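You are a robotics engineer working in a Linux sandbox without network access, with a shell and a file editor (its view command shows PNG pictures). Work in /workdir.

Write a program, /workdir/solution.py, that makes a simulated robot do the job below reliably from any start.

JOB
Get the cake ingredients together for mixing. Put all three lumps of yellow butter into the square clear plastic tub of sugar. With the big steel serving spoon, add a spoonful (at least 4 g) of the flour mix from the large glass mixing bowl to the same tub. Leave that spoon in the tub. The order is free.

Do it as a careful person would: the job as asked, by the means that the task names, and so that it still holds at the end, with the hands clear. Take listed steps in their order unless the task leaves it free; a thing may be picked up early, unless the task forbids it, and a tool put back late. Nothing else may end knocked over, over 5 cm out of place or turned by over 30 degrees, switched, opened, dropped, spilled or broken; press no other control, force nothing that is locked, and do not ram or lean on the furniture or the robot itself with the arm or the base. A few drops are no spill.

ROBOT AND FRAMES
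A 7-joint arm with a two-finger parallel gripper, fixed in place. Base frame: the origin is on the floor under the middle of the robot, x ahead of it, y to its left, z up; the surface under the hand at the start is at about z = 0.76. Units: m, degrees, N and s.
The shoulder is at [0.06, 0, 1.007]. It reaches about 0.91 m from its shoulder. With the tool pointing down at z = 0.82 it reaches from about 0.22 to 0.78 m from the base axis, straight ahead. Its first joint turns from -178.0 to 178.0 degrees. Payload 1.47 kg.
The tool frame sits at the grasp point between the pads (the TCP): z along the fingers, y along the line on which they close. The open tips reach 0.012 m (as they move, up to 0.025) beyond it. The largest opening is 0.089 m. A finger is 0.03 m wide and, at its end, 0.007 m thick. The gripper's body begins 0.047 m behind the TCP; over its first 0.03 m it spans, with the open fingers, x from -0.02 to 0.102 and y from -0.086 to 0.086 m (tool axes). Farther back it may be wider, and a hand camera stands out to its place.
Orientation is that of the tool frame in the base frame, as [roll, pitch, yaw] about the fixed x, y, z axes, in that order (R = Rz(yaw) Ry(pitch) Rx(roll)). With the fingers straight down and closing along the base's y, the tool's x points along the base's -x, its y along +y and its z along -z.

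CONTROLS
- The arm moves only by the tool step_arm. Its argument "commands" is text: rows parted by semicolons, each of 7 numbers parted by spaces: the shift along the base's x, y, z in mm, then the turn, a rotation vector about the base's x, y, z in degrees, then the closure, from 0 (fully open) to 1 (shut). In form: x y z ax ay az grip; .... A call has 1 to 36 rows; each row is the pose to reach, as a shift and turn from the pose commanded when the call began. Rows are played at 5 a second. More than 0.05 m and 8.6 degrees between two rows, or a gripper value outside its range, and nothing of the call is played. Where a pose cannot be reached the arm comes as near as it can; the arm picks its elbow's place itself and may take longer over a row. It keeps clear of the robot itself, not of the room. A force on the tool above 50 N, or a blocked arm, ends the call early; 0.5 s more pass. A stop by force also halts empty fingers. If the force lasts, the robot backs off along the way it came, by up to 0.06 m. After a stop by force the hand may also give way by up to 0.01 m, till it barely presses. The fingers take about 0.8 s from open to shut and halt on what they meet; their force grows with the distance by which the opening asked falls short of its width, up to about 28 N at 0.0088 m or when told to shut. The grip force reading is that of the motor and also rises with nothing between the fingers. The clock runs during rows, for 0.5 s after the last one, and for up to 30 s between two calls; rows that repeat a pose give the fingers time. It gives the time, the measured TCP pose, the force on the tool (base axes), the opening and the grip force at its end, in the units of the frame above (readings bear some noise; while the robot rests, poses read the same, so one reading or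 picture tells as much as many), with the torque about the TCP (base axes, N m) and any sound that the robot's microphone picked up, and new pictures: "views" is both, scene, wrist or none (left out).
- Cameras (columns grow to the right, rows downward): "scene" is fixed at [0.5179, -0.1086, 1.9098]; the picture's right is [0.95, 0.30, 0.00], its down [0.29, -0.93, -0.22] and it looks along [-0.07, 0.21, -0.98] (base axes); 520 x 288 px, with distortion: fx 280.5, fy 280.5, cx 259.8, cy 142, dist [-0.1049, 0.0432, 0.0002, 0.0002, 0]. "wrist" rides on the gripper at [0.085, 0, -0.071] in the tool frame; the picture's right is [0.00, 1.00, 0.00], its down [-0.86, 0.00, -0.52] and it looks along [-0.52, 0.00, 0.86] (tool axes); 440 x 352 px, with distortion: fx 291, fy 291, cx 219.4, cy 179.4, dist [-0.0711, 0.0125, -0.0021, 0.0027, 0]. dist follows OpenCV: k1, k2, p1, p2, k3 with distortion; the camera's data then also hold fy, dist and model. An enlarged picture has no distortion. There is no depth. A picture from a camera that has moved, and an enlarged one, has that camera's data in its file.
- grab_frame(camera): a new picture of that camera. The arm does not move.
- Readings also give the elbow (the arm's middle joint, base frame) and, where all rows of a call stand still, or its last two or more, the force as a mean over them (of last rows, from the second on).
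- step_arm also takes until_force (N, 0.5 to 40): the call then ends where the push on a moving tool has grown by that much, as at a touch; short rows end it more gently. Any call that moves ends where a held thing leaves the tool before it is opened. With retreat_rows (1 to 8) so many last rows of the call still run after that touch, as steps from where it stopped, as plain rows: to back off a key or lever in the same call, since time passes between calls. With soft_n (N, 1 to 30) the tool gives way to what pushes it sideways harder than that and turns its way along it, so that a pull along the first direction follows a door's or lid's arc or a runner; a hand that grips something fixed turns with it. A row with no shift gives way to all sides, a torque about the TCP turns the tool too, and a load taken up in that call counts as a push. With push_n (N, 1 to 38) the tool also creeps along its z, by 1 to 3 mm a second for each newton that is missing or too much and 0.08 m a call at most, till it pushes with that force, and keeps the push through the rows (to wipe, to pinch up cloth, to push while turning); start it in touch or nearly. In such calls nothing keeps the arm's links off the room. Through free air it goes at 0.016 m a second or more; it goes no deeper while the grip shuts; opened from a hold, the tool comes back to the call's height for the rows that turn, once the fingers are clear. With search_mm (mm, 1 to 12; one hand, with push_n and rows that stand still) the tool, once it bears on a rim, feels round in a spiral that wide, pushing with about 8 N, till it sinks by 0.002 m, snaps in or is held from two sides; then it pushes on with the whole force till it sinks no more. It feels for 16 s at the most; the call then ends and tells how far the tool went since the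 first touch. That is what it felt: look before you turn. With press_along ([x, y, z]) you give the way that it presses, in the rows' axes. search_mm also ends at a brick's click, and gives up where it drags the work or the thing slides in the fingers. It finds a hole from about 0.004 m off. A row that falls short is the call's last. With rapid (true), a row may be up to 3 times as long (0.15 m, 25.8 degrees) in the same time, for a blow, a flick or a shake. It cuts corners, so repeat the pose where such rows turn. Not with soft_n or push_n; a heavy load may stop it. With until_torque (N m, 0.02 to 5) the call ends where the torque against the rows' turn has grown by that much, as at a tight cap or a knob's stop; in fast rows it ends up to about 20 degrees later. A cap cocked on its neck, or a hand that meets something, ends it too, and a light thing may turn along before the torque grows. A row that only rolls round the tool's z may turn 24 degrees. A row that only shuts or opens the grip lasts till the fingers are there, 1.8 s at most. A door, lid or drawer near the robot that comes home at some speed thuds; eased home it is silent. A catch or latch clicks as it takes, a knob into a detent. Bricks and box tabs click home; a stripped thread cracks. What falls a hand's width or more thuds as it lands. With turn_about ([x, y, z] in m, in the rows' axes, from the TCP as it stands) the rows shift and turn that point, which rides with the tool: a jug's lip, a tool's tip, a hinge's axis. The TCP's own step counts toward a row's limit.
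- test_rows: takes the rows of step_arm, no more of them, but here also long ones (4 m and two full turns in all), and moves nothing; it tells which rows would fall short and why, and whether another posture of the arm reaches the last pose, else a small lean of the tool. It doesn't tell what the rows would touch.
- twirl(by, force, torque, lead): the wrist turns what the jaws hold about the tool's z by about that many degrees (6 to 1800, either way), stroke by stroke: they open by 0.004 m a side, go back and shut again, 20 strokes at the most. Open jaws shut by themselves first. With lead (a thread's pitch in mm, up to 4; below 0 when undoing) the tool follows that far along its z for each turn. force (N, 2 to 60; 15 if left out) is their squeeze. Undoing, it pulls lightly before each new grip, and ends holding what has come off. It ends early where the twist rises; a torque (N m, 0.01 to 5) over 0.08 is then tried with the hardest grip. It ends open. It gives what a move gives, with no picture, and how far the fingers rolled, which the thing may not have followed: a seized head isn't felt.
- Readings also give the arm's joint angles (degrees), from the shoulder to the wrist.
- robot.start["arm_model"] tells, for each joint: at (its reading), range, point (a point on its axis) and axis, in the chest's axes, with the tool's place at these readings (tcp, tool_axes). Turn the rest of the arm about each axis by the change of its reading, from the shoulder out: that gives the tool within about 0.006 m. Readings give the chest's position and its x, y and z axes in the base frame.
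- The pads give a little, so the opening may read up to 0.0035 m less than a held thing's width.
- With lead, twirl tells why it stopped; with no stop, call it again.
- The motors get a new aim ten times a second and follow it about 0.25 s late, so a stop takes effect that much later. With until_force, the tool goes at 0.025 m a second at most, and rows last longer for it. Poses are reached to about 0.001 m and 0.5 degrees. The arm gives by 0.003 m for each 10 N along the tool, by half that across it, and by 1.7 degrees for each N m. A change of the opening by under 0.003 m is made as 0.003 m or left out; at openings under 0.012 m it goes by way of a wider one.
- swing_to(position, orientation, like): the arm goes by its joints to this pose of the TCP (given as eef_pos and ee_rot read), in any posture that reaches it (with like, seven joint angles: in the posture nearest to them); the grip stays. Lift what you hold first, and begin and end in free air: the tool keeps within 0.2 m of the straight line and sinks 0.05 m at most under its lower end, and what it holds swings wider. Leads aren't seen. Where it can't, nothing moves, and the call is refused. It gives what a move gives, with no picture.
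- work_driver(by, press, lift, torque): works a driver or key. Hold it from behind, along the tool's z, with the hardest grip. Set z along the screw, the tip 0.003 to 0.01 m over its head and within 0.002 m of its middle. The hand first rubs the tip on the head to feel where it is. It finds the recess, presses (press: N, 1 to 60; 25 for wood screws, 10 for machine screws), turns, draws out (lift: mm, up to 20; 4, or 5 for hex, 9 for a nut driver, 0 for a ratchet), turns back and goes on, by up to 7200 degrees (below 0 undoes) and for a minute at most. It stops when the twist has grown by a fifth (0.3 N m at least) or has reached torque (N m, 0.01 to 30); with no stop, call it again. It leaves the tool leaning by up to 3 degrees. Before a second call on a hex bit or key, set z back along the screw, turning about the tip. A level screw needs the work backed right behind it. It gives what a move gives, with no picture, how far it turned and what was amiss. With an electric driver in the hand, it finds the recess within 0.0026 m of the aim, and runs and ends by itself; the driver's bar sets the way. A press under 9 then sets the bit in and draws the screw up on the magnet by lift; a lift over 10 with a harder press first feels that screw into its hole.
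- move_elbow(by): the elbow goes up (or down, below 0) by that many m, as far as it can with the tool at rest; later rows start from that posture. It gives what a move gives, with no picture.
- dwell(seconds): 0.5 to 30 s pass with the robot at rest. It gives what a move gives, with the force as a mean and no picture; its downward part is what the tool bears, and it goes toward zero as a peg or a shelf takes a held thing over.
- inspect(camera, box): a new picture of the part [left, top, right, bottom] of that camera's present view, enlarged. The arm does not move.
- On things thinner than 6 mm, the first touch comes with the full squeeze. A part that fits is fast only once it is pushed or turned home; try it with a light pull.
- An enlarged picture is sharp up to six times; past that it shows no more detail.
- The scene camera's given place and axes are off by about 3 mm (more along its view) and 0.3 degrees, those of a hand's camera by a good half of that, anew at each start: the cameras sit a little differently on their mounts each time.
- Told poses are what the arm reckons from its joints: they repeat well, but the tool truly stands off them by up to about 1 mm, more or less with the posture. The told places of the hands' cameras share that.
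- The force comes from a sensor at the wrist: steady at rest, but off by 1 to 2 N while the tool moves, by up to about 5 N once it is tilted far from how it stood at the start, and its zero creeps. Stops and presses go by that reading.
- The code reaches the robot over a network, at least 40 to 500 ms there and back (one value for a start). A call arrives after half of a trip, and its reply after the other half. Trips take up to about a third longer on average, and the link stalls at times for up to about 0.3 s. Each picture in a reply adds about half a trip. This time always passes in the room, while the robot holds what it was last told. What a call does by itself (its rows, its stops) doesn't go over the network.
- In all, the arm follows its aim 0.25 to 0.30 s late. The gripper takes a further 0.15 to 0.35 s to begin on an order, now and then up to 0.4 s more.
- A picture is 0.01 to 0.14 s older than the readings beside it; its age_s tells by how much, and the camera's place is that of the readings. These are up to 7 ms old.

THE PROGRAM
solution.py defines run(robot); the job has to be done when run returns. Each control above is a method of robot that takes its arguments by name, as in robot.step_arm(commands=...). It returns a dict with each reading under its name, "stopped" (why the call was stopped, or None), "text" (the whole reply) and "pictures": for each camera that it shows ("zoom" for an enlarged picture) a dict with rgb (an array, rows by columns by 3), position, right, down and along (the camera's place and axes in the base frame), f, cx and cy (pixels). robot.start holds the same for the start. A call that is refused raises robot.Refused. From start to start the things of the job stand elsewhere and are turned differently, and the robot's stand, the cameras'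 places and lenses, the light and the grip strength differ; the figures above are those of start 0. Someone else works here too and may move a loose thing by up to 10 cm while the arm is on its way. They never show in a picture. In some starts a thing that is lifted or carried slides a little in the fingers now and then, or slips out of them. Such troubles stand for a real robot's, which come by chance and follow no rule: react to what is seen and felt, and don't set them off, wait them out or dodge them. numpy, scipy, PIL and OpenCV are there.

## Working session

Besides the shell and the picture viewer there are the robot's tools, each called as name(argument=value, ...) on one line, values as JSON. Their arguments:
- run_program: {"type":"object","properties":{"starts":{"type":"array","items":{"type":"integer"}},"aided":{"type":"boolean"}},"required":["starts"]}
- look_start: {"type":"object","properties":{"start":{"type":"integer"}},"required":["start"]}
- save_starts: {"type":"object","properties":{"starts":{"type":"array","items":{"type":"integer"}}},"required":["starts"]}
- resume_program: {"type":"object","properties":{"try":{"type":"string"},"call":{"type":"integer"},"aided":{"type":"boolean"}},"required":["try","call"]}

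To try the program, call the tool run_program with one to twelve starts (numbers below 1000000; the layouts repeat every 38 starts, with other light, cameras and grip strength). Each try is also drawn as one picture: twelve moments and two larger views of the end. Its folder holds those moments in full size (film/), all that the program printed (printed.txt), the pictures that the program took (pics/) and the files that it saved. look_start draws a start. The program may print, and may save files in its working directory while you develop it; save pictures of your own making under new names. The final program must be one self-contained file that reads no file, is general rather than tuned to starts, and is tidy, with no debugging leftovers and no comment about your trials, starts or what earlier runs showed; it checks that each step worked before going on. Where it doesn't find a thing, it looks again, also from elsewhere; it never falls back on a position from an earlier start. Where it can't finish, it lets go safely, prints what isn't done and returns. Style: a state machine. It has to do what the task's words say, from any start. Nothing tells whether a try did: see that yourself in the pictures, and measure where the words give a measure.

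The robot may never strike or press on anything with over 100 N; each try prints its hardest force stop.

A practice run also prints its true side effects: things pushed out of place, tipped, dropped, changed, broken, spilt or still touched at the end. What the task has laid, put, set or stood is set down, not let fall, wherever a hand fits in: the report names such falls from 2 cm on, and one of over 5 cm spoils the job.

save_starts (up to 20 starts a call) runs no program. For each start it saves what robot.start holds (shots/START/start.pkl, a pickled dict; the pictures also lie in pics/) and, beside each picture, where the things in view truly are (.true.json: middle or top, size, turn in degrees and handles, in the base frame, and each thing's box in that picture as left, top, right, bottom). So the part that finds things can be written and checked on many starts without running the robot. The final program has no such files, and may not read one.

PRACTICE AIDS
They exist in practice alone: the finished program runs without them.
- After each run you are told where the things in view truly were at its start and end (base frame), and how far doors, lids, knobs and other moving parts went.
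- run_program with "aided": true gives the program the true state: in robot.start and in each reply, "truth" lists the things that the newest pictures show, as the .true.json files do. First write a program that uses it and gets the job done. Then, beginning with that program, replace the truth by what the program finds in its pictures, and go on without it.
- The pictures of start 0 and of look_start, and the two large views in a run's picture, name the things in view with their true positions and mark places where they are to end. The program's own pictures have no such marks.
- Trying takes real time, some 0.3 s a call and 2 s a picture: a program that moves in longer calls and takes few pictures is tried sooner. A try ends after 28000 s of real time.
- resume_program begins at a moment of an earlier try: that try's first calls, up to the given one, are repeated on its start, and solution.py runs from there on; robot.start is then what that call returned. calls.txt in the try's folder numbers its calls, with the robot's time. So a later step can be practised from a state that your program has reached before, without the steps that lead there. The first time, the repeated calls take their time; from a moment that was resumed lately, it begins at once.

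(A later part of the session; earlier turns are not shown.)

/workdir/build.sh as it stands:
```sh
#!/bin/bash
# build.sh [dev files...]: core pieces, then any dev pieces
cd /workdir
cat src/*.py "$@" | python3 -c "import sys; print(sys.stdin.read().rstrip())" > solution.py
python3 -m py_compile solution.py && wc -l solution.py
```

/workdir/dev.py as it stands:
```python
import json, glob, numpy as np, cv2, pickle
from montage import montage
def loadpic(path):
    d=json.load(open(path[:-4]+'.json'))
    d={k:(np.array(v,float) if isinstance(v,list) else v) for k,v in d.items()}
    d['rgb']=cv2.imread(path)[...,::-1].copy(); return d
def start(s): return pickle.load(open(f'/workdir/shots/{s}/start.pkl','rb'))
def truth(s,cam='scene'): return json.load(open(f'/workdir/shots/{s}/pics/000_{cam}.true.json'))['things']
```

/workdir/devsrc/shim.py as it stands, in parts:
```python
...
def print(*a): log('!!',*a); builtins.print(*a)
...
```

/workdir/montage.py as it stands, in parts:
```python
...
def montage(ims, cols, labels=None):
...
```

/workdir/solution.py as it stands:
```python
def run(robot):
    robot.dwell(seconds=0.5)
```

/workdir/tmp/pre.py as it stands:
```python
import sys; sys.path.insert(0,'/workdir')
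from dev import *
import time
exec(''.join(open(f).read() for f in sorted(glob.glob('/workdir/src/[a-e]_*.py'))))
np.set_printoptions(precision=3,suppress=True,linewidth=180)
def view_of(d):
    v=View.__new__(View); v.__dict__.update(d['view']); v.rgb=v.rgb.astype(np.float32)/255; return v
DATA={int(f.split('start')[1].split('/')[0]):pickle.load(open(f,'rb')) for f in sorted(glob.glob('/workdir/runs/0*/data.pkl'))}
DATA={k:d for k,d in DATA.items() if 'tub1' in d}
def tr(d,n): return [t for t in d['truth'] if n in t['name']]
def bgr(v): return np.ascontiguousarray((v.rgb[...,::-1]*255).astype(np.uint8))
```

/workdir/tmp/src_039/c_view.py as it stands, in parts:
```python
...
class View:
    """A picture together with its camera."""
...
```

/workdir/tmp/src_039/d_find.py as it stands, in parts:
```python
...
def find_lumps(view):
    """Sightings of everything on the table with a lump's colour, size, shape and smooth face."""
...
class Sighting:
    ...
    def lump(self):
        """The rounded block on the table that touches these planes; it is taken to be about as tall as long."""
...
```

resume_program(try="runs/041_start197", call=120)

```text
start 197: the program ran to its end; ended at 240 s after 1 calls; force stops 0; side effects: spilled 15 ml or g; spoon is still touched; something was spilt; picture: runs/053_start197/film.png
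truly, at the start (base frame, m): butter piece middle [0.362, 0.347, 0.784], turned -140.0 degrees; clear plastic tub middle [0.505, 0.09, 0.831], turned 122.0 degrees; butter piece middle [0.672, 0.167, 0.789], turned 75.0 degrees; butter piece middle [0.51, 0.286, 0.782], turned 70.0 degrees; steel serving spoon middle [0.702, -0.11, 0.833], turned -173.0 degrees; large glass mixing bowl middle [0.654, -0.117, 0.813], turned -90.0 degrees
truly, at the end (base frame, m): butter piece middle [0.504, 0.129, 0.805], turned -155.0 degrees; clear plastic tub middle [0.505, 0.09, 0.831], turned 122.0 degrees; butter piece middle [0.49, 0.072, 0.793], turned 74.0 degrees; butter piece middle [0.535, 0.093, 0.8], turned -25.0 degrees; steel serving spoon middle [0.56, 0.078, 0.962], turned 167.0 degrees; large glass mixing bowl middle [0.654, -0.117, 0.813], turned -90.0 degrees; baking powder lid middle [0.794, -0.048, 0.857], turned -105.0 degrees; gold butter wrapper middle [0.798, 0.051, 0.788], turned -112.0 degrees; strawberry middle [0.776, 0.21, 0.781], turned 8.0 degrees; steel salt mill middle [0.718, 0.301, 0.812], turned -90.0 degrees; strawberry middle [0.797, 0.178, 0.78], turned -134.0 degrees; strawberry middle [0.817, 0.164, 0.788], turned -168.0 degrees; strawberry middle [0.794, 0.228, 0.784], turned 71.0 degrees; strawberry middle [0.814, 0.199, 0.784], turned -62.0 degrees; strawberry middle [0.78, 0.254, 0.781], turned 33.0 degrees; strawberry middle [0.827, 0.225, 0.804], turned 44.0 degrees
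truly, parts that move: salt mill plunger slides from 0 (shut) to 16 (open) mm: -0 at the start, -0 to -0 on the way, -0 at the end
```

```bash
cd /workdir; ./build.sh; md5sum solution.py tmp/final_041.py; cat runs/041_start185/printed.txt runs/041_start192/printed.txt; cat tmp/lumppics.py | head -30; ls runs/041_start192/pics | grep png | tr '\n' ' '; ls runs/041_start185/pics | grep png | tr '\n' ' '
```

```text
1597 solution.py
ed4514676f2e2260a6d5e00779d34ff7  solution.py
ed4514676f2e2260a6d5e00779d34ff7  tmp/final_041.py
carry_lump: the held thing slipped
Done: the butter, a spoonful of flour and the spoon are in the tub.
grip_lump: the lump has left the fingers
Done: the butter, a spoonful of flour and the spoon are in the tub.
exec(open('/workdir/tmp/pre.py').read())
import re
ims=[];lab=[]
for run in sys.argv[1:]:
    f='runs/'+run+'/log.txt'; L=open(f).read().split('\n'); pics=sorted(glob.glob(f[:-7]+'pics/*_wrist.png'))[1:]; i=0; st=None; last=[]
    for l in L:
        if l.startswith('STATE'): st=l.split()[1]
        if '-> (Lump' in l:
            lump=eval(l.split('-> (')[1].split(', Grip')[0].replace('array','np.array')); print(run,lump.centre,round(lump.yaw),np.round(lump.half,3),re.findall(r'(?:heading|lean)=np.float64\((-?\d+)',l)[:2])
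        if 'grab_frame wrist' in l:
            last.append((pics[i],st)); i+=1
        if l.startswith('!!') and ('not between' in l or 'no lump' in l):
            print('   ',l)
            for p,s in (last[-2:] if 'between' in l else last[-1:]):
                v=View(loadpic(p)); im=bgr(v); m=butter_mask(v.smooth(0.7)); im[m^ndimage.binary_erosion(m)]=(255,0,0)
                for si in find_lumps(v): cv2.polylines(im,[si.outline],True,(0,255,0),1)
                ims.append(im); lab.append(run[-3:]+' '+p[-13:-10]+' '+s)
cv2.imwrite('tmp/m.png',montage(ims,4,lab))
000_scene.png 000_wrist.png 004_scene.png 005_zoom.png 006_zoom.png 007_zoom.png 011_wrist.png 015_wrist.png 035_wrist.png 042_wrist.png 046_scene.png 047_zoom.png 048_zoom.png 052_wrist.png 056_wrist.png 078_wrist.png 084_wrist.png 088_scene.png 089_zoom.png 090_zoom.png 094_wrist.png 098_wrist.png 115_wrist.png 121_wrist.png 125_scene.png 126_zoom.png 129_wrist.png 135_wrist.png 138_wrist.png 140_wrist.png 144_wrist.png 153_wrist.png 000_scene.png 000_wrist.png 004_scene.png 005_zoom.png 006_zoom.png 007_zoom.png 011_wrist.png 015_wrist.png 041_wrist.png 047_wrist.png 051_scene.png 052_zoom.png 053_zoom.png 057_wrist.png 061_wrist.png 091_wrist.png 098_wrist.png 101_scene.png 102_zoom.png 103_zoom.png 107_wrist.png 110_wrist.png 131_wrist.png 137_wrist.png 141_scene.png 142_zoom.png 145_wrist.png 151_wrist.png 153_wrist.png 156_wrist.png 159_wrist.png 168_wrist.png 
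```

run_program(starts=[198,199,200,201,202,203,204,205,206,207,208,209])

```text
start 198: the program ran to its end; ended at 384 s after 164 calls; force stops 0; side effects: none; picture: runs/054_start198/film.png
truly, at the start (base frame, m): butter piece middle [0.292, 0.365, 0.784], turned 159.0 degrees; clear plastic tub middle [0.454, 0.218, 0.831], turned 80.0 degrees; butter piece middle [0.56, 0.374, 0.789], turned 45.0 degrees; butter piece middle [0.661, 0.197, 0.782], turned -45.0 degrees; steel serving spoon middle [0.702, -0.06, 0.833], turned -173.0 degrees; large glass mixing bowl middle [0.654, -0.067, 0.813], turned -90.0 degrees
truly, at the end (base frame, m): butter piece middle [0.432, 0.202, 0.802], turned 46.0 degrees; clear plastic tub middle [0.453, 0.218, 0.831], turned 80.0 degrees; butter piece middle [0.474, 0.203, 0.794], turned 141.0 degrees; butter piece middle [0.453, 0.25, 0.794], turned -71.0 degrees; steel serving spoon middle [0.477, 0.185, 0.878], turned 126.0 degrees; large glass mixing bowl middle [0.654, -0.067, 0.813], turned -90.0 degrees; salt mill plunger middle [0.718, 0.351, 0.878], slid to -0.0 (shut 0.0, open 0.016); steel salt mill middle [0.718, 0.351, 0.812], turned -90.0 degrees
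truly, parts that move: salt mill plunger slides from 0 (shut) to 16 (open) mm: -0 at the start, -0 to -0 on the way, -0 at the end
Done: the butter, a spoonful of flour and the spoon are in the tub.

start 199: the program ran to its end; ended at 320 s after 140 calls; force stops 0; side effects: none; picture: runs/054_start199/film.png
truly, at the start (base frame, m): butter piece middle [0.444, 0.213, 0.784], turned -1.0 degrees; clear plastic tub middle [0.468, 0.009, 0.831], turned 27.0 degrees; butter piece middle [0.328, 0.234, 0.789], turned -58.0 degrees; butter piece middle [0.595, 0.233, 0.782], turned -125.0 degrees; steel serving spoon middle [0.702, -0.26, 0.833], turned -173.0 degrees; large glass mixing bowl middle [0.654, -0.267, 0.813], turned -90.0 degrees
truly, at the end (base frame, m): butter piece middle [0.465, 0.012, 0.79], turned 23.0 degrees; clear plastic tub middle [0.468, 0.009, 0.831], turned 27.0 degrees; butter piece middle [0.493, -0.01, 0.822], turned -99.0 degrees; butter piece middle [0.437, 0.028, 0.813], turned 83.0 degrees; steel serving spoon middle [0.456, -0.021, 0.866], turned 69.0 degrees; large glass mixing bowl middle [0.654, -0.267, 0.813], turned -90.0 degrees; salt mill plunger middle [0.718, 0.15, 0.878], slid to -0.0 (shut 0.0, open 0.016); steel salt mill middle [0.718, 0.15, 0.812], turned -90.0 degrees
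truly, parts that move: salt mill plunger slides from 0 (shut) to 16 (open) mm: -0 at the start, -0 to -0 on the way, -0 at the end
Done: the butter, a spoonful of flour and the spoon are in the tub.

start 200: the program ran to its end; ended at 577 s after 242 calls; force stops 0; side effects: none; picture: runs/054_start200/film.png
truly, at the start (base frame, m): butter piece middle [0.529, 0.471, 0.784], turned 84.0 degrees; clear plastic tub middle [0.492, 0.192, 0.831], turned -125.0 degrees; butter piece middle [0.691, 0.305, 0.789], turned 103.0 degrees; butter piece middle [0.712, 0.499, 0.782], turned -33.0 degrees; steel serving spoon middle [0.752, -0.01, 0.833], turned -173.0 degrees; large glass mixing bowl middle [0.704, -0.017, 0.813], turned -90.0 degrees
truly, at the end (base frame, m): butter piece middle [0.499, 0.161, 0.801], turned 78.0 degrees; clear plastic tub middle [0.492, 0.191, 0.831], turned -125.0 degrees; butter piece middle [0.714, 0.382, 0.789], turned 95.0 degrees; butter piece middle [0.481, 0.197, 0.79], turned -74.0 degrees; steel serving spoon middle [0.498, 0.159, 0.867], turned 98.0 degrees; large glass mixing bowl middle [0.704, -0.017, 0.813], turned -90.0 degrees; salt mill plunger middle [0.77, 0.4, 0.878], slid to -0.0 (shut 0.0, open 0.016)
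truly, parts that move: salt mill plunger slides from 0 (shut) to 16 (open) mm: -0 at the start, -0 to 2.7 on the way, -0 at the end
grip_lump: the lump is not between the fingers
grip_lump: the lump is not between the fingers
grip_lump: something was in the way as the fingers went round the lump
grip_lump: something was in the way as the fingers went round the lump
grip_lump: the held thing slipped
search: no more butter that can be taken is to be seen on the table
Not done. Not known to be in the tub: 1 of the lumps of butter.

start 201: the program ran to its end; ended at 359 s after 144 calls; force stops 0; side effects: none; picture: runs/054_start201/film.png
truly, at the start (base frame, m): butter piece middle [0.391, 0.332, 0.784], turned 57.0 degrees; clear plastic tub middle [0.598, 0.282, 0.831], turned -103.0 degrees; butter piece middle [0.36, 0.52, 0.789], turned -142.0 degrees; butter piece middle [0.698, 0.501, 0.782], turned 3.0 degrees; steel serving spoon middle [0.702, -0.06, 0.833], turned -173.0 degrees; large glass mixing bowl middle [0.654, -0.067, 0.813], turned -90.0 degrees
truly, at the end (base frame, m): butter piece middle [0.593, 0.309, 0.797], turned -3.0 degrees; clear plastic tub middle [0.598, 0.282, 0.831], turned -103.0 degrees; butter piece middle [0.603, 0.259, 0.797], turned 105.0 degrees; butter piece middle [0.573, 0.275, 0.814], turned 74.0 degrees; steel serving spoon middle [0.622, 0.251, 0.877], turned 125.0 degrees; large glass mixing bowl middle [0.654, -0.067, 0.813], turned -90.0 degrees; salt mill plunger middle [0.718, 0.351, 0.878], slid to -0.0 (shut 0.0, open 0.016); steel salt mill middle [0.718, 0.351, 0.812], turned -90.0 degrees; strawberry middle [0.806, 0.301, 0.797], turned -40.0 degrees; strawberry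 middle [0.776, 0.26, 0.781], turned 8.0 degrees; strawberry middle [0.78, 0.304, 0.781], turned 33.0 degrees; strawberry middle [0.794, 0.278, 0.784], turned 71.0 degrees; strawberry middle [0.827, 0.275, 0.804], turned 44.0 degrees; strawberry middle [0.797, 0.228, 0.78], turned -134.0 degrees; strawberry middle [0.814, 0.249, 0.784], turned -62.0 degrees; strawberry middle [0.841, 0.306, 0.805], turned 156.0 degrees
truly, parts that move: salt mill plunger slides from 0 (shut) to 16 (open) mm: -0 at the start, -0 to -0 on the way, -0 at the end
Done: the butter, a spoonful of flour and the spoon are in the tub.

start 202: the program ran to its end; ended at 350 s after 147 calls; force stops 0; side effects: none; picture: runs/054_start202/film.png
truly, at the start (base frame, m): butter piece middle [0.58, 0.41, 0.784], turned -69.0 degrees; clear plastic tub middle [0.6, 0.102, 0.831], turned 146.0 degrees; butter piece middle [0.351, 0.356, 0.789], turned 1.0 degrees; butter piece middle [0.442, 0.144, 0.782], turned -35.0 degrees; steel serving spoon middle [0.702, -0.11, 0.833], turned -173.0 degrees; large glass mixing bowl middle [0.654, -0.117, 0.813], turned -90.0 degrees; salt mill plunger middle [0.718, 0.3, 0.878], slid to -0.0 (shut 0.0, open 0.016); steel salt mill middle [0.718, 0.3, 0.812], turned -90.0 degrees
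truly, at the end (base frame, m): butter piece middle [0.607, 0.075, 0.813], turned -104.0 degrees; clear plastic tub middle [0.6, 0.102, 0.831], turned 146.0 degrees; butter piece middle [0.581, 0.097, 0.791], turned -4.0 degrees; butter piece middle [0.633, 0.114, 0.795], turned -68.0 degrees; steel serving spoon middle [0.607, 0.068, 0.87], turned 100.0 degrees; large glass mixing bowl middle [0.654, -0.117, 0.813], turned -90.0 degrees; salt mill plunger middle [0.718, 0.3, 0.878], slid to -0.0 (shut 0.0, open 0.016); baking powder lid middle [0.794, -0.048, 0.857], turned -105.0 degrees; steel salt mill middle [0.718, 0.3, 0.812], turned -90.0 degrees; strawberry middle [0.776, 0.21, 0.781], turned 8.0 degrees; white baking powder tub middle [0.794, -0.048, 0.81], turned -105.0 degrees; strawberry middle [0.797, 0.178, 0.78], turned -134.0 degrees; strawberry middle [0.817, 0.164, 0.788], turned -168.0 degrees; gold butter wrapper middle [0.798, 0.051, 0.788], turned -112.0 degrees; strawberry middle [0.794, 0.228, 0.784], turned 71.0 degrees; strawberry middle [0.814, 0.199, 0.784], turned -62.0 degrees
truly, parts that move: salt mill plunger slides from 0 (shut) to 16 (open) mm: -0 at the start, -0 to -0 on the way, -0 at the end
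grip_lump: something was in the way as the fingers went round the lump
Done: the butter, a spoonful of flour and the spoon are in the tub.

start 203: the program ran to its end; ended at 400 s after 193 calls; force stops 0; side effects: none; picture: runs/054_start203/film.png
truly, at the start (base frame, m): butter piece middle [0.473, 0.265, 0.784], turned 78.0 degrees; clear plastic tub middle [0.588, 0.134, 0.831], turned -11.0 degrees; butter piece middle [0.654, 0.342, 0.789], turned 81.0 degrees; butter piece middle [0.584, 0.249, 0.782], turned -118.0 degrees; steel serving spoon middle [0.702, -0.11, 0.833], turned -173.0 degrees; large glass mixing bowl middle [0.654, -0.117, 0.813], turned -90.0 degrees
truly, at the end (base frame, m): butter piece middle [0.616, 0.136, 0.798], turned 76.0 degrees; clear plastic tub middle [0.588, 0.134, 0.831], turned -11.0 degrees; butter piece middle [0.563, 0.136, 0.797], turned 31.0 degrees; butter piece middle [0.585, 0.17, 0.811], turned -110.0 degrees; steel serving spoon middle [0.569, 0.162, 0.868], turned -58.0 degrees; large glass mixing bowl middle [0.654, -0.117, 0.813], turned -90.0 degrees; salt mill plunger middle [0.718, 0.3, 0.878], slid to -0.0 (shut 0.0, open 0.016); steel salt mill middle [0.718, 0.3, 0.812], turned -90.0 degrees; baking powder lid middle [0.794, -0.048, 0.857], turned -105.0 degrees; strawberry middle [0.776, 0.21, 0.781], turned 8.0 degrees; strawberry middle [0.797, 0.178, 0.78], turned -134.0 degrees; strawberry middle [0.794, 0.228, 0.784], turned 71.0 degrees; strawberry middle [0.817, 0.164, 0.788], turned -168.0 degrees; strawberry middle [0.807, 0.251, 0.797], turned -40.0 degrees; strawberry middle [0.78, 0.254, 0.781], turned 33.0 degrees; strawberry middle [0.827, 0.225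, 0.804], turned 44.0 degrees
truly, parts that move: salt mill plunger slides from 0 (shut) to 16 (open) mm: -0 at the start, -0 to -0 on the way, -0 at the end
carry_lump: the held thing slipped
Done: the butter, a spoonful of flour and the spoon are in the tub.

start 204: the program ran to its end; ended at 375 s after 183 calls; force stops 0; side effects: none; picture: runs/054_start204/film.png
truly, at the start (base frame, m): butter piece middle [0.438, 0.429, 0.784], turned -94.0 degrees; clear plastic tub middle [0.535, 0.126, 0.831], turned 33.0 degrees; butter piece middle [0.722, 0.387, 0.789], turned -130.0 degrees; butter piece middle [0.753, 0.044, 0.782], turned -70.0 degrees; steel serving spoon middle [0.752, -0.11, 0.833], turned -173.0 degrees; large glass mixing bowl middle [0.704, -0.117, 0.813], turned -90.0 degrees
truly, at the end (base frame, m): butter piece middle [0.504, 0.139, 0.824], turned 161.0 degrees; clear plastic tub middle [0.535, 0.126, 0.831], turned 33.0 degrees; butter piece middle [0.541, 0.122, 0.791], turned 156.0 degrees; butter piece middle [0.53, 0.097, 0.817], turned -1.0 degrees; steel serving spoon middle [0.527, 0.093, 0.868], turned 75.0 degrees; large glass mixing bowl middle [0.704, -0.117, 0.813], turned -90.0 degrees; salt mill plunger middle [0.768, 0.3, 0.878], slid to -0.0 (shut 0.0, open 0.016); steel salt mill middle [0.768, 0.3, 0.812], turned -90.0 degrees; baking powder lid middle [0.844, -0.048, 0.857], turned -105.0 degrees
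truly, parts that move: salt mill plunger slides from 0 (shut) to 16 (open) mm: -0 at the start, -0 to -0 on the way, -0 at the end; kitchen scale tare button slides from 0 (shut) to 2 (open) mm: -0 at the start, -0 to -0 on the way, -0 at the end
grip_lump: the lump is not between the fingers
grip_lump: something was in the way as the fingers went round the lump
Done: the butter, a spoonful of flour and the spoon are in the tub.

start 205: the program ran to its end; ended at 365 s after 141 calls; force stops 0; side effects: none; picture: runs/054_start205/film.png
truly, at the start (base frame, m): butter piece middle [0.645, 0.403, 0.784], turned -92.0 degrees; clear plastic tub middle [0.487, 0.063, 0.831], turned 130.0 degrees; butter piece middle [0.612, 0.336, 0.789], turned 28.0 degrees; butter piece middle [0.499, 0.211, 0.782], turned 108.0 degrees; steel serving spoon middle [0.752, -0.11, 0.833], turned -173.0 degrees; large glass mixing bowl middle [0.704, -0.117, 0.813], turned -90.0 degrees
truly, at the end (base frame, m): butter piece middle [0.485, 0.023, 0.812], turned 112.0 degrees; clear plastic tub middle [0.487, 0.063, 0.831], turned 130.0 degrees; butter piece middle [0.465, 0.067, 0.792], turned 67.0 degrees; butter piece middle [0.514, 0.066, 0.799], turned -2.0 degrees; steel serving spoon middle [0.483, 0.027, 0.872], turned 82.0 degrees; large glass mixing bowl middle [0.704, -0.117, 0.813], turned -90.0 degrees; salt mill plunger middle [0.768, 0.3, 0.878], slid to -0.0 (shut 0.0, open 0.016)
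truly, parts that move: salt mill plunger slides from 0 (shut) to 16 (open) mm: -0 at the start, -0 to -0 on the way, -0 at the end
Done: the butter, a spoonful of flour and the spoon are in the tub.

start 206: the program ran to its end; ended at 399 s after 194 calls; force stops 0; side effects: none; picture: runs/054_start206/film.png
truly, at the start (base frame, m): butter piece middle [0.333, 0.212, 0.784], turned 167.0 degrees; clear plastic tub middle [0.427, 0.067, 0.831], turned -105.0 degrees; butter piece middle [0.484, 0.366, 0.789], turned 170.0 degrees; butter piece middle [0.584, 0.472, 0.782], turned 96.0 degrees; steel serving spoon middle [0.702, -0.11, 0.833], turned -173.0 degrees; large glass mixing bowl middle [0.654, -0.117, 0.813], turned -90.0 degrees
truly, at the end (base frame, m): butter piece middle [0.44, 0.05, 0.795], turned -157.0 degrees; clear plastic tub middle [0.427, 0.067, 0.831], turned -105.0 degrees; butter piece middle [0.416, 0.097, 0.8], turned 111.0 degrees; butter piece middle [0.397, 0.049, 0.8], turned 45.0 degrees; steel serving spoon middle [0.406, 0.1, 0.877], turned -59.0 degrees; large glass mixing bowl middle [0.654, -0.117, 0.813], turned -90.0 degrees
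truly, parts that move: salt mill plunger slides from 0 (shut) to 16 (open) mm: -0 at the start, -0 to -0 on the way, -0 at the end; kitchen scale tare button slides from 0 (shut) to 2 (open) mm: -0 at the start, -0 to -0 on the way, -0 at the end
grip_lump: the fingers found nothing to hold
Done: the butter, a spoonful of flour and the spoon are in the tub.

start 207: the program ran to its end; ended at 287 s after 137 calls; force stops 0; side effects: none; picture: runs/054_start207/film.png
truly, at the start (base frame, m): butter piece middle [0.341, 0.314, 0.784], turned -88.0 degrees; clear plastic tub middle [0.579, 0.17, 0.831], turned -65.0 degrees; butter piece middle [0.553, 0.472, 0.789], turned -165.0 degrees; butter piece middle [0.656, 0.386, 0.782], turned 165.0 degrees; steel serving spoon middle [0.702, -0.06, 0.833], turned -173.0 degrees; large glass mixing bowl middle [0.654, -0.067, 0.813], turned -90.0 degrees
truly, at the end (base frame, m): butter piece middle [0.61, 0.162, 0.794], turned -84.0 degrees; clear plastic tub middle [0.579, 0.17, 0.831], turned -65.0 degrees; butter piece middle [0.558, 0.157, 0.798], turned 64.0 degrees; butter piece middle [0.579, 0.195, 0.801], turned -157.0 degrees; steel serving spoon middle [0.59, 0.208, 0.877], turned -106.0 degrees; large glass mixing bowl middle [0.654, -0.067, 0.813], turned -90.0 degrees; salt mill plunger middle [0.718, 0.35, 0.878], slid to -0.0 (shut 0.0, open 0.016); baking powder lid middle [0.794, 0.002, 0.857], turned -105.0 degrees; steel salt mill middle [0.718, 0.35, 0.812], turned -90.0 degrees; strawberry middle [0.776, 0.26, 0.781], turned 8.0 degrees; strawberry middle [0.797, 0.228, 0.78], turned -134.0 degrees; strawberry middle [0.817, 0.214, 0.788], turned -168.0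 degrees; strawberry middle [0.794, 0.278, 0.784], turned 71.0 degrees; strawberry middle [0.807, 0.301, 0.797], turned -40.0 degrees; strawberry middle [0.814, 0.249, 0.784], turned -62.0 degrees; strawberry middle [0.78, 0.304, 0.781], turned 33.0 degrees
truly, parts that move: salt mill plunger slides from 0 (shut) to 16 (open) mm: -0 at the start, -0 to -0 on the way, -0 at the end
Done: the butter, a spoonful of flour and the spoon are in the tub.

start 208: the program ran to its end; ended at 301 s after 139 calls; force stops 0; side effects: none; picture: runs/054_start208/film.png
truly, at the start (base frame, m): butter piece middle [0.357, 0.042, 0.784], turned -126.0 degrees; clear plastic tub middle [0.59, 0.122, 0.831], turned -90.0 degrees; butter piece middle [0.424, 0.386, 0.789], turned 132.0 degrees; butter piece middle [0.619, 0.433, 0.782], turned 34.0 degrees; steel serving spoon middle [0.702, -0.11, 0.833], turned -173.0 degrees; large glass mixing bowl middle [0.654, -0.117, 0.813], turned -90.0 degrees; salt mill plunger middle [0.718, 0.3, 0.878], slid to -0.0 (shut 0.0, open 0.016); small steel whisk middle [0.45, 0.6, 0.783], turned -90.0 degrees
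truly, at the end (base frame, m): butter piece middle [0.597, 0.134, 0.785], turned -58.0 degrees; clear plastic tub middle [0.589, 0.122, 0.831], turned -90.0 degrees; butter piece middle [0.573, 0.136, 0.802], turned 29.0 degrees; butter piece middle [0.615, 0.1, 0.802], turned 141.0 degrees; steel serving spoon middle [0.614, 0.144, 0.869], turned -135.0 degrees; large glass mixing bowl middle [0.654, -0.117, 0.813], turned -90.0 degrees; salt mill plunger middle [0.718, 0.3, 0.878], slid to -0.0 (shut 0.0, open 0.016); baking powder lid middle [0.794, -0.048, 0.857], turned -105.0 degrees; steel salt mill middle [0.718, 0.3, 0.812], turned -90.0 degrees; strawberry middle [0.776, 0.21, 0.781], turned 8.0 degrees; strawberry middle [0.797, 0.178, 0.78], turned -134.0 degrees; strawberry middle [0.817, 0.164, 0.788], turned -168.0 degrees; strawberry middle [0.794, 0.228, 0.784], turned 71.0 degrees; strawberry middle [0.807, 0.251, 0.797], turned -40.0 degrees; strawberry middle [0.814, 0.199, 0.784], turned -62.0 degrees; strawberry middle [0.827, 0.225, 0.804], turned 44.0 degrees
truly, parts that move: salt mill plunger slides from 0 (shut) to 16 (open) mm: -0 at the start, -0 to -0 on the way, -0 at the end
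Done: the butter, a spoonful of flour and the spoon are in the tub.

start 209: the program ran to its end; ended at 292 s after 137 calls; force stops 0; side effects: none; picture: runs/054_start209/film.png
truly, at the start (base frame, m): butter piece middle [0.47, 0.259, 0.784], turned -96.0 degrees; clear plastic tub middle [0.44, 0.105, 0.831], turned -158.0 degrees; butter piece middle [0.318, 0.363, 0.789], turned 129.0 degrees; butter piece middle [0.6, 0.09, 0.782], turned 120.0 degrees; steel serving spoon middle [0.702, -0.11, 0.833], turned -173.0 degrees; large glass mixing bowl middle [0.654, -0.117, 0.813], turned -90.0 degrees
truly, at the end (base frame, m): butter piece middle [0.409, 0.118, 0.797], turned 87.0 degrees; clear plastic tub middle [0.44, 0.105, 0.831], turned -158.0 degrees; butter piece middle [0.473, 0.089, 0.824], turned 24.0 degrees; butter piece middle [0.452, 0.119, 0.793], turned 77.0 degrees; steel serving spoon middle [0.452, 0.133, 0.865], turned -113.0 degrees; large glass mixing bowl middle [0.654, -0.117, 0.813], turned -90.0 degrees; salt mill plunger middle [0.718, 0.3, 0.878], slid to -0.0 (shut 0.0, open 0.016)
truly, parts that move: salt mill plunger slides from 0 (shut) to 16 (open) mm: -0 at the start, -0 to -0 on the way, -0 at the end
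Done: the butter, a spoonful of flour and the spoon are in the tub.
```

```bash
cd /workdir; ls runs/054_start200/pics | grep png | tr '\n' ' '; echo; head -c 600 runs/054_start200/calls.txt; cat tmp/pre.py; cat tmp/endpics.py; cat runs/054_start200/pics/011_wrist.json | head -40
```

```text
000_scene.png 000_wrist.png 002_scene.png 003_zoom.png 004_zoom.png 005_zoom.png 009_wrist.png 013_wrist.png 040_wrist.png 046_wrist.png 050_scene.png 051_zoom.png 052_zoom.png 056_wrist.png 060_wrist.png 090_wrist.png 097_wrist.png 100_scene.png 101_zoom.png 102_zoom.png 106_wrist.png 110_wrist.png 118_scene.png 119_zoom.png 120_zoom.png 124_wrist.png 127_wrist.png 136_scene.png 137_zoom.png 138_zoom.png 139_zoom.png 140_zoom.png 141_zoom.png 144_wrist.png 155_scene.png 156_zoom.png 157_zoom.png 158_zoom.png 159_zoom.png 160_zoom.png 163_wrist.png 174_scene.png 175_zoom.png 176_zoom.png 177_zoom.png 178_zoom.png 179_zoom.png 182_wrist.png 186_wrist.png 221_scene.png 222_zoom.png 223_zoom.png 224_zoom.png 225_zoom.png 228_scene.png 229_zoom.png 230_zoom.png 231_zoom.png 232_zoom.png 234_wrist.png 236_wrist.png 239_wrist.png 241_wrist.png 243_wrist.png 246_wrist.png 248_wrist.png 250_wrist.png 253_wrist.png 256_scene.png 257_zoom.png 260_wrist.png 265_wrist.png 268_wrist.png 270_wrist.png 273_wrist.png 282_wrist.png 
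1 4.6 s step_arm
2 4.8 s grab_frame
3 6.2 s inspect
4 7.2 s inspect
5 8.2 s inspect
6 15.7 s step_arm
7 17.5 s swing_to
8 17.7 s grab_frame
9 23.8 s step_arm
10 26.9 s step_arm
11 27.0 s grab_frame
12 28.7 s step_arm
13 30.4 s step_arm
14 32.0 s step_arm
15 33.8 s step_arm
16 35.7 s step_arm
17 37.4 s step_arm
18 39.1 s step_arm
19 40.8 s step_arm
20 42.5 s step_arm
21 44.2 s step_arm
22 46.1 s step_arm
23 47.9 s step_arm
24 49.6 s step_arm
25 51.3 s step_arm
26 53.1 s step_arm
27 54.6 s step_arm
28 56.4 s step_arm
29 58.3 s step_arm
30 64.1 s step_arm
31 64.2 s grab_frame
32 67.4 s step_arm
3import sys; sys.path.insert(0,'/workdir')
from dev import *
import time
exec(''.join(open(f).read() for f in sorted(glob.glob('/workdir/src/[a-e]_*.py'))))
np.set_printoptions(precision=3,suppress=True,linewidth=180)
def view_of(d):
    v=View.__new__(View); v.__dict__.update(d['view']); v.rgb=v.rgb.astype(np.float32)/255; return v
DATA={int(f.split('start')[1].split('/')[0]):pickle.load(open(f,'rb')) for f in sorted(glob.glob('/workdir/runs/0*/data.pkl'))}
DATA={k:d for k,d in DATA.items() if 'tub1' in d}
def tr(d,n): return [t for t in d['truth'] if n in t['name']]
def bgr(v): return np.ascontiguousarray((v.rgb[...,::-1]*255).astype(np.uint8))
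exec(open('/workdir/tmp/pre.py').read())
import os,re
ims=[];lab=[]
for pat in sys.argv[1:]:
  for d in sorted(glob.glob('/workdir/runs/'+pat)):
    s=int(d.split('start')[1]); t=[x for x in truth(s%38) if 'plastic tub' in x['name']][0]
    v=View(loadpic(sorted(glob.glob(d+'/pics/*_wrist.png'))[-1]))
    q=v.project(at_height(t['centre'],SUGAR+0.04)); h=62
    im=cv2.getRectSubPix(bgr(v),(2*h,2*h),tuple(q.tolist())); ims.append(cv2.resize(im,None,fx=2.5,fy=2.5,interpolation=cv2.INTER_CUBIC)); lab.append(d.split('/')[-1])
cv2.imwrite('tmp/m.png',montage(ims,6,lab))cat: runs/054_start200/pics/011_wrist.json: No such file or directory
```

View /workdir/runs/054_start200/film.png

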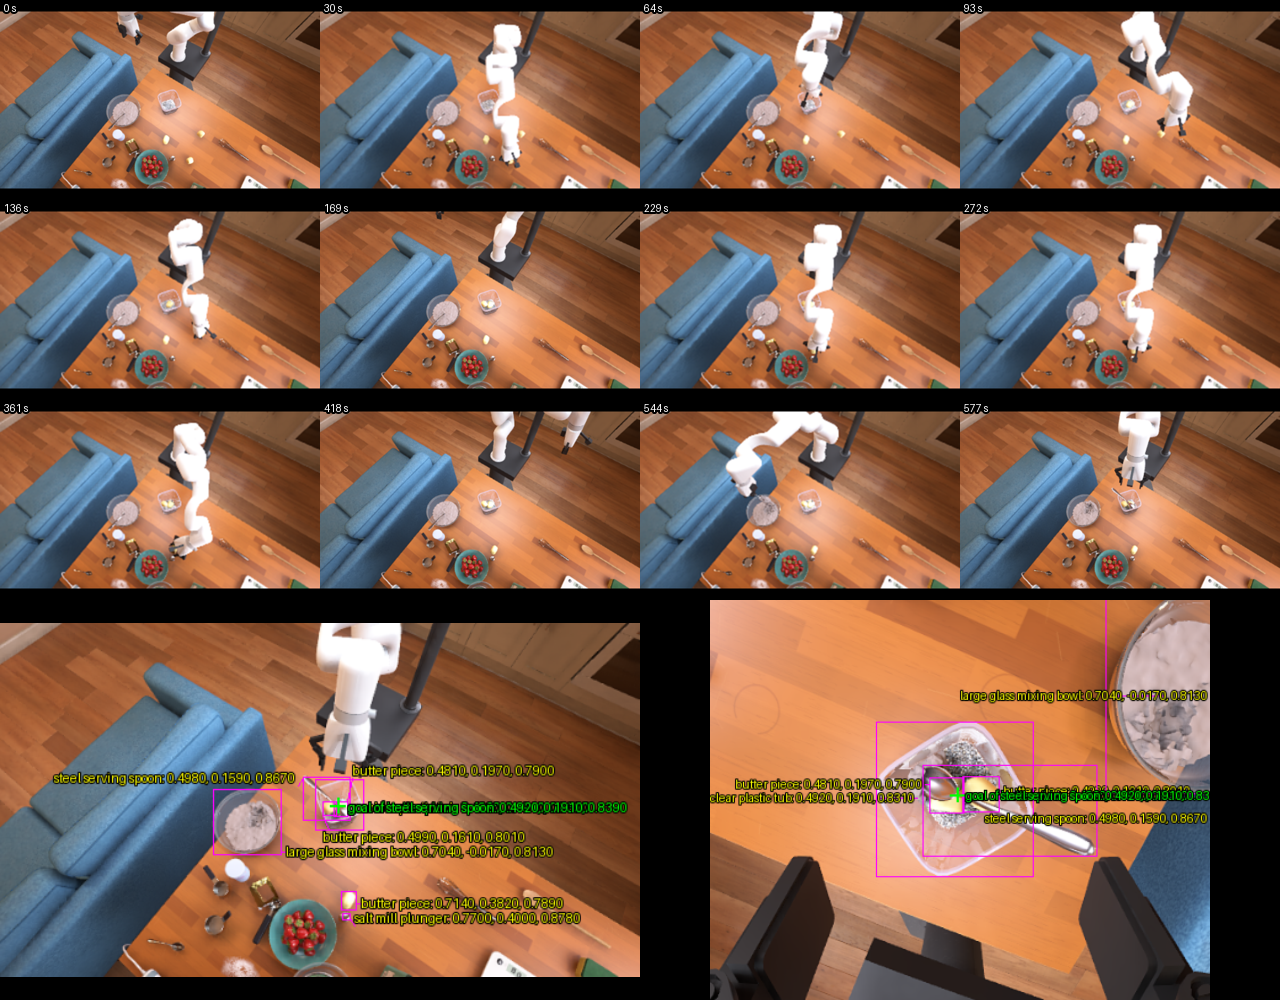

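```bash
cd /workdir; cat > tmp/t_200.py <<'E'
exec(open('/workdir/tmp/pre.py').read())
d='runs/054_start200/pics/'
ims=[];lab=[]
for n in (106,110,124,127,144,163,182,186):
    v=View(loadpic(d+f'{n:03d}_wrist.png')); im=bgr(v)
    for s in find_lumps(v):
        cv2.polylines(im,[s.outline],True,(0,255,0),1); l=s.lump(); print(n,'eye',v.eye,l.centre,round(l.yaw),np.round(l.half,4))
    ims.append(im); lab.append(str(n))
cv2.imwrite('tmp/m.png',montage(ims,4,lab))
for t in truth(200%38):
    if any(w in t['name'] for w in('mill','butter')): print(t)
E
python3 tmp/t_200.py; ls runs/054_start200/pics | head -8; sed -n 88,200p runs/054_start200/calls.txt | awk '{printf "%s:%s:%s ", $1,$2, substr($4,1,4)}'
```

```text
106 eye [0.75  0.332 1.106] [0.694 0.308 0.79 ] 110 [0.018 0.028 0.03 ]
110 eye [0.738 0.325 0.896] [0.711 0.377 0.788] 9 [0.026 0.016 0.028]
124 eye [0.768 0.412 1.106] [0.714 0.383 0.79 ] 115 [0.018 0.028 0.03 ]
144 eye [0.724 0.486 1.106] [0.712 0.384 0.79 ] 113 [0.022 0.028 0.03 ]
163 eye [0.802 0.33  1.106] [0.715 0.379 0.79 ] 108 [0.017 0.028 0.03 ]
182 eye [0.763 0.406 1.106] [0.714 0.383 0.79 ] 24 [0.028 0.018 0.03 ]
186 eye [0.737 0.367 0.9  ] [0.712 0.377 0.788] 15 [0.026 0.016 0.028]
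{'name': 'butter piece', 'centre': [0.529, 0.471, 0.784], 'size': [0.041, 0.038, 0.048], 'yaw': 84.0, 'tilt': 0, 'foot_top_z': [0.76, 0.808], 'box': [295, 196, 306, 206]}
{'name': 'butter piece', 'centre': [0.691, 0.305, 0.789], 'size': [0.037, 0.055, 0.058], 'yaw': 103.0, 'tilt': 0, 'foot_top_z': [0.76, 0.818], 'box': [239, 178, 252, 191]}
{'name': 'butter piece', 'centre': [0.712, 0.499, 0.782], 'size': [0.042, 0.037, 0.044], 'yaw': -33.0, 'tilt': 0, 'foot_top_z': [0.76, 0.804], 'box': [260, 226, 270, 235]}
000_scene.json
000_scene.png
000_wrist.json
000_wrist.png
002_scene.json
002_scene.png
003_zoom.json
003_zoom.png
88:191.8:step 89:193.4:dwel 90:194.8:step 91:197.1:step 92:203.9:step 93:205.7:swin 94:205.9:grab 95:207.4:insp 96:208.6:insp 97:216.0:step 98:217.5:swin 99:217.7:grab 100:223.7:step 101:226.8:step 102:227.0:grab 103:229.4:step 104:231.1:dwel 105:232.5:step 106:234.8:step 107:242.0:step 108:243.8:swin 109:244.0:grab 110:245.4:insp 111:246.5:insp 112:246.9:insp 113:247.3:insp 114:247.7:insp 115:255.2:step 116:256.8:swin 117:256.9:grab 118:263.1:step 119:266.3:step 120:268.6:step 121:270.3:dwel 122:271.6:step 123:273.9:step 124:281.2:step 125:282.9:swin 126:283.1:grab 127:284.5:insp 128:285.5:insp 129:285.9:insp 130:286.4:insp 131:286.8:insp 132:293.8:step 133:295.3:swin 134:295.5:grab 135:301.9:step 136:305.3:step 137:307.8:step 138:309.4:dwel 139:310.8:step 140:313.1:step 141:320.1:step 142:321.9:swin 143:322.0:grab 144:323.5:insp 145:324.6:insp 146:325.0:insp 147:325.4:insp 148:325.7:insp 149:332.7:step 150:334.2:swin 151:334.4:grab 152:342.7:step 153:345.8:step 154:345.9:grab 155:347.6:step 156:349.2:step 157:350.9:step 158:352.6:step 159:354.3:step 160:355.9:step 161:357.6:step 162:359.3:step 163:361.0:step 164:362.7:step 165:364.4:step 166:366.1:step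 167:367.8:step 168:369.4:step 169:371.1:step 170:372.9:step 171:374.6:step 172:376.2:step 173:378.0:step 174:379.6:step 175:381.3:step 176:383.2:step 177:384.9:step 178:386.8:step 179:389.3:step 180:390.7:step 181:392.3:dwel 182:393.7:step 183:396.1:step 184:403.5:step 185:405.6:swin 186:405.8:grab 187:407.1:insp 188:408.0:insp 189:408.4:insp 190:408.8:insp 191:416.3:step 192:418.3:swin 193:418.5:grab 194:420.1:insp 195:421.3:insp 196:421.7:insp 197:422.1:insp 198:427.1:step 199:427.3:grab 200:434.3:step 
```

View /workdir/tmp/m.png

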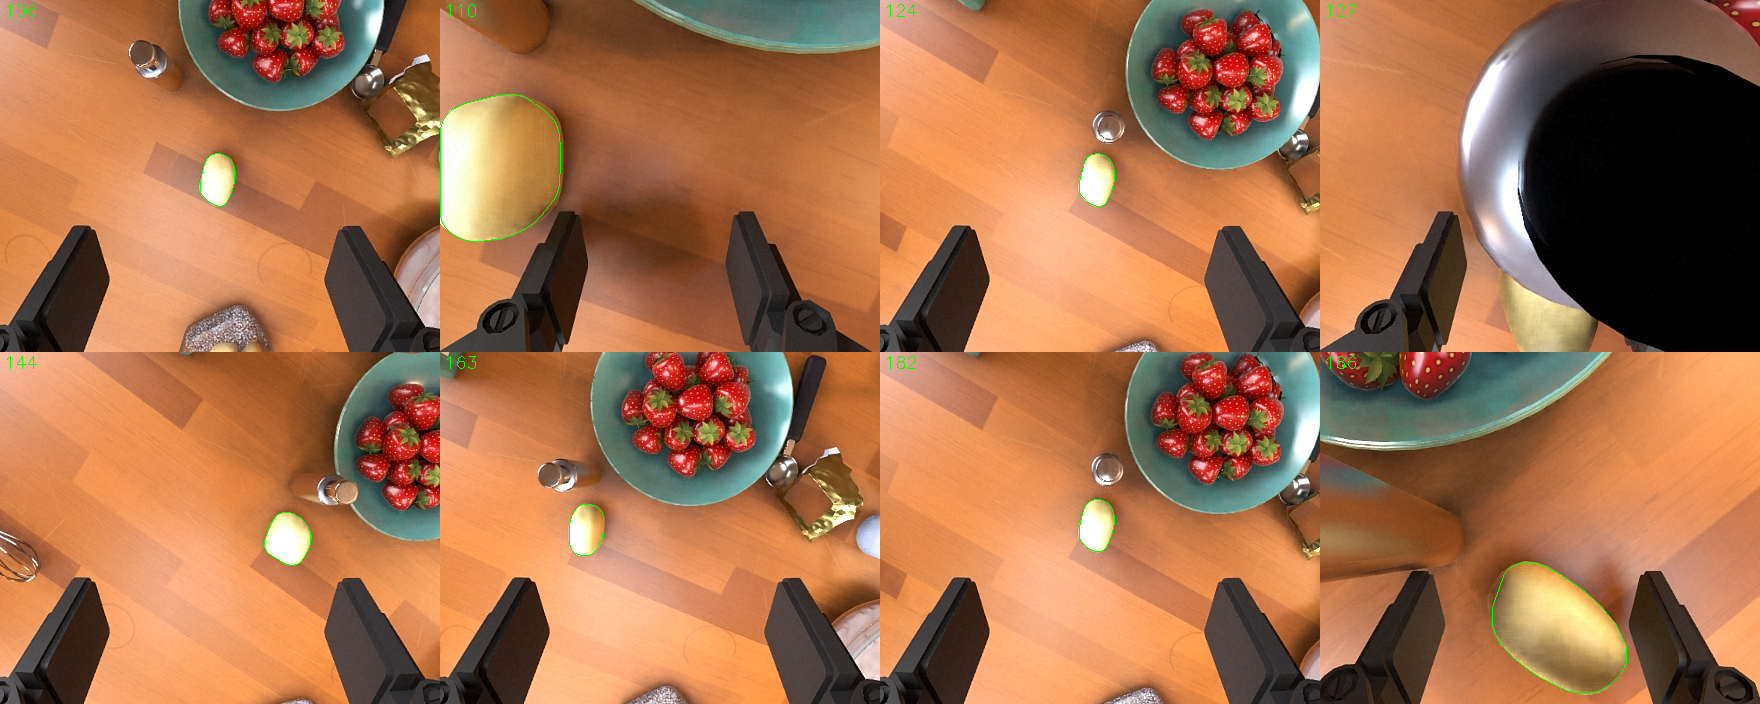

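```bash
cd /workdir; cat > tmp/t_retry.py <<'E'
exec(open('/workdir/tmp/pre.py').read())
ims=[];lab=[]
for run in sys.argv[1:]:
    d='runs/'+run
    pics=sorted(glob.glob(d+'/pics/*_wrist.png'))[1:]
    for p in pics[:-6]:
        v=View(loadpic(p))
        L=[s.lump() for s in find_lumps(v)]
        print(run,p[-13:-10],'eye',v.eye,[(l.centre.round(3).tolist(),round(l.yaw),np.round(l.half,3).tolist()) for l in L][:3])
E
python3 tmp/t_retry.py 054_start202 054_start204 054_start206 | cut -c1-260
```

```text
054_start202 012 eye [0.378 0.402 1.106] [([0.569, 0.404, 0.778], 24, [0.009, 0.017, 0.018]), ([0.351, 0.36, 0.789], -5, [0.02, 0.027, 0.029]), ([0.445, 0.149, 0.785], 93, [0.023, 0.016, 0.025])]
054_start202 030 eye [0.397 0.348 1.106] [([0.363, 0.308, 0.789], -5, [0.02, 0.027, 0.029]), ([0.443, 0.15, 0.786], 116, [0.024, 0.018, 0.026])]
054_start202 034 eye [0.471 0.298 0.811] [([0.378, 0.305, 0.786], 5, [0.016, 0.024, 0.026])]
054_start202 056 eye [0.679 0.119 1.061] []
054_start202 062 eye [0.682 0.118 1.061] [([0.587, 0.098, 0.791], 108, [0.028, 0.026, 0.031])]
054_start202 072 eye [0.497 0.166 1.106] [([0.589, 0.098, 0.794], 142, [0.02, 0.032, 0.034]), ([0.445, 0.145, 0.782], 48, [0.02, 0.021, 0.022])]
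054_start202 076 eye [0.486 0.192 0.884] [([0.446, 0.147, 0.783], 64, [0.021, 0.018, 0.023])]
054_start202 102 eye [0.678 0.12  1.074] [([0.588, 0.099, 0.79], 109, [0.028, 0.027, 0.03])]
054_start202 108 eye [0.682 0.117 1.075] []
054_start202 118 eye [0.633 0.442 1.105] [([0.583, 0.411, 0.783], 100, [0.021, 0.018, 0.023]), ([0.619, 0.098, 0.789], 18, [0.027, 0.005, 0.029])]
054_start202 121 eye [0.572 0.473 0.884] [([0.581, 0.413, 0.786], 110, [0.024, 0.016, 0.026])]
054_start202 142 eye [0.581 0.192 1.028] []
054_start202 148 eye [0.583 0.19  1.028] []
054_start204 011 eye [0.769 0.404 1.106] [([0.725, 0.389, 0.789], -41, [0.026, 0.019, 0.029])]
054_start204 015 eye [0.745 0.432 0.892] [([0.725, 0.391, 0.788], 134, [0.026, 0.017, 0.028])]
054_start204 041 eye [0.63  0.107 1.044] [([0.439, 0.426, 0.781], 105, [0.019, 0.019, 0.021])]
054_start204 047 eye [0.624 0.109 1.044] [([0.537, 0.121, 0.801], 56, [0.025, 0.038, 0.041]), ([0.44, 0.425, 0.781], 111, [0.019, 0.019, 0.021])]
054_start204 057 eye [0.821 0.05  1.106] [([0.754, 0.045, 0.783], 9, [0.02, 0.021, 0.023]), ([0.54, 0.121, 0.786], -2, [0.01, 0.024, 0.026])]
054_start204 061 eye [0.757 0.017 0.902] []
054_start204 076 eye [0.486 0.466 1.106] [([0.44, 0.43, 0.784], -8, [0.019, 0.022, 0.024]), ([0.531, 0.112, 0.783], 120, [0.001, 0.021, 0.023])]
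054_start204 080 eye [0.448 0.493 0.884] [([0.439, 0.431, 0.786], 89, [0.024, 0.017, 0.026])]
054_start204 106 eye [0.623 0.111 1.046] [([0.54, 0.119, 0.795], -44, [0.032, 0.026, 0.035])]
054_start204 112 eye [0.625 0.11  1.046] [([0.466, 0.156, 0.781], 64, [0.02, 0.015, 0.021])]
054_start204 121 eye [0.845 0.147 1.106] [([0.782, 0.137, 0.783], 103, [0.021, 0.019, 0.023])]
054_start204 139 eye [0.828 0.232 1.106] [([0.782, 0.137, 0.785], 93, [0.023, 0.019, 0.025])]
054_start204 143 eye [0.822 0.163 0.893] [([0.784, 0.136, 0.784], 58, [0.022, 0.018, 0.024])]
054_start204 181 eye [0.56  0.204 1.045] []
054_start204 186 eye [0.551 0.207 1.045] []
054_start206 011 eye [0.373 0.247 1.106] [([0.333, 0.212, 0.783], 82, [0.019, 0.021, 0.023])]
054_start206 015 eye [0.432 0.198 0.839] [([0.378, 0.24, 0.784], 64, [0.016, 0.022, 0.024])]
054_start206 091 eye [0.418 0.282 1.106] [([0.481, 0.359, 0.787], -19, [0.02, 0.025, 0.027]), ([0.376, 0.246, 0.783], -6, [0.021, 0.019, 0.023])]
054_start206 095 eye [0.46  0.237 0.861] [([0.381, 0.244, 0.784], -2, [0.022, 0.016, 0.024])]
054_start206 120 eye [0.496 0.107 1.075] []
054_start206 126 eye [0.495 0.107 1.074] [([0.432, 0.061, 0.789], 56, [0.027, 0.019, 0.029])]
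054_start206 135 eye [0.62  0.501 1.106] [([0.586, 0.472, 0.781], 93, [0.02, 0.018, 0.021]), ([0.492, 0.371, 0.791], 80, [0.029, 0.015, 0.031])]
054_start206 138 eye [0.583 0.519 0.895] [([0.585, 0.476, 0.78], 10, [0.016, 0.019, 0.02])]
054_start206 160 eye [0.499 0.108 1.046] [([0.431, 0.06, 0.789], 56, [0.027, 0.019, 0.029])]
054_start206 166 eye [0.495 0.109 1.045] [([0.435, 0.053, 0.79], 81, [0.027, 0.02, 0.03]), ([0.391, 0.045, 0.782], 5, [0.016, 0.021, 0.022])]
054_start206 175 eye [0.526 0.395 1.106] [([0.487, 0.366, 0.788], -11, [0.017, 0.026, 0.028])]
054_start206 179 eye [0.495 0.411 0.895] [([0.487, 0.37, 0.788], 87, [0.026, 0.016, 0.028])]
054_start206 196 eye [0.498 0.107 1.074] []
054_start206 202 eye [0.497 0.107 1.074] []
```

```bash
cd /workdir; cat > tmp/t_200.py <<'E'
exec(open('/workdir/tmp/pre.py').read())
ims=[];lab=[]
for s,ns in ((202,(12,30)),(206,(11,15)),(204,(57,61,121,139))):
  for n in ns:
    v=View(loadpic(f'runs/054_start{s}/pics/{n:03d}_wrist.png')); im=bgr(v)
    ims.append(im); lab.append(f'{s} {n}')
cv2.imwrite('tmp/m.png',montage(ims,4,lab))
import json
seen={}
for k in range(38):
    for t in truth(k):
        seen.setdefault(t['name'],t)
for n,t in seen.items(): print(n,t['size'],t['foot_top_z'])
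E
python3 tmp/t_200.py
```

```text
butter piece [0.041, 0.038, 0.048] [0.76, 0.808]
clear plastic tub [0.121, 0.121, 0.142] [0.76, 0.902]
steel serving spoon [0.245, 0.04, 0.013] [0.759, 0.907]
large glass mixing bowl [0.217, 0.212, 0.106] [0.76, 0.866]
small steel whisk [0.222, 0.046, 0.048] [0.758, 0.808]
```

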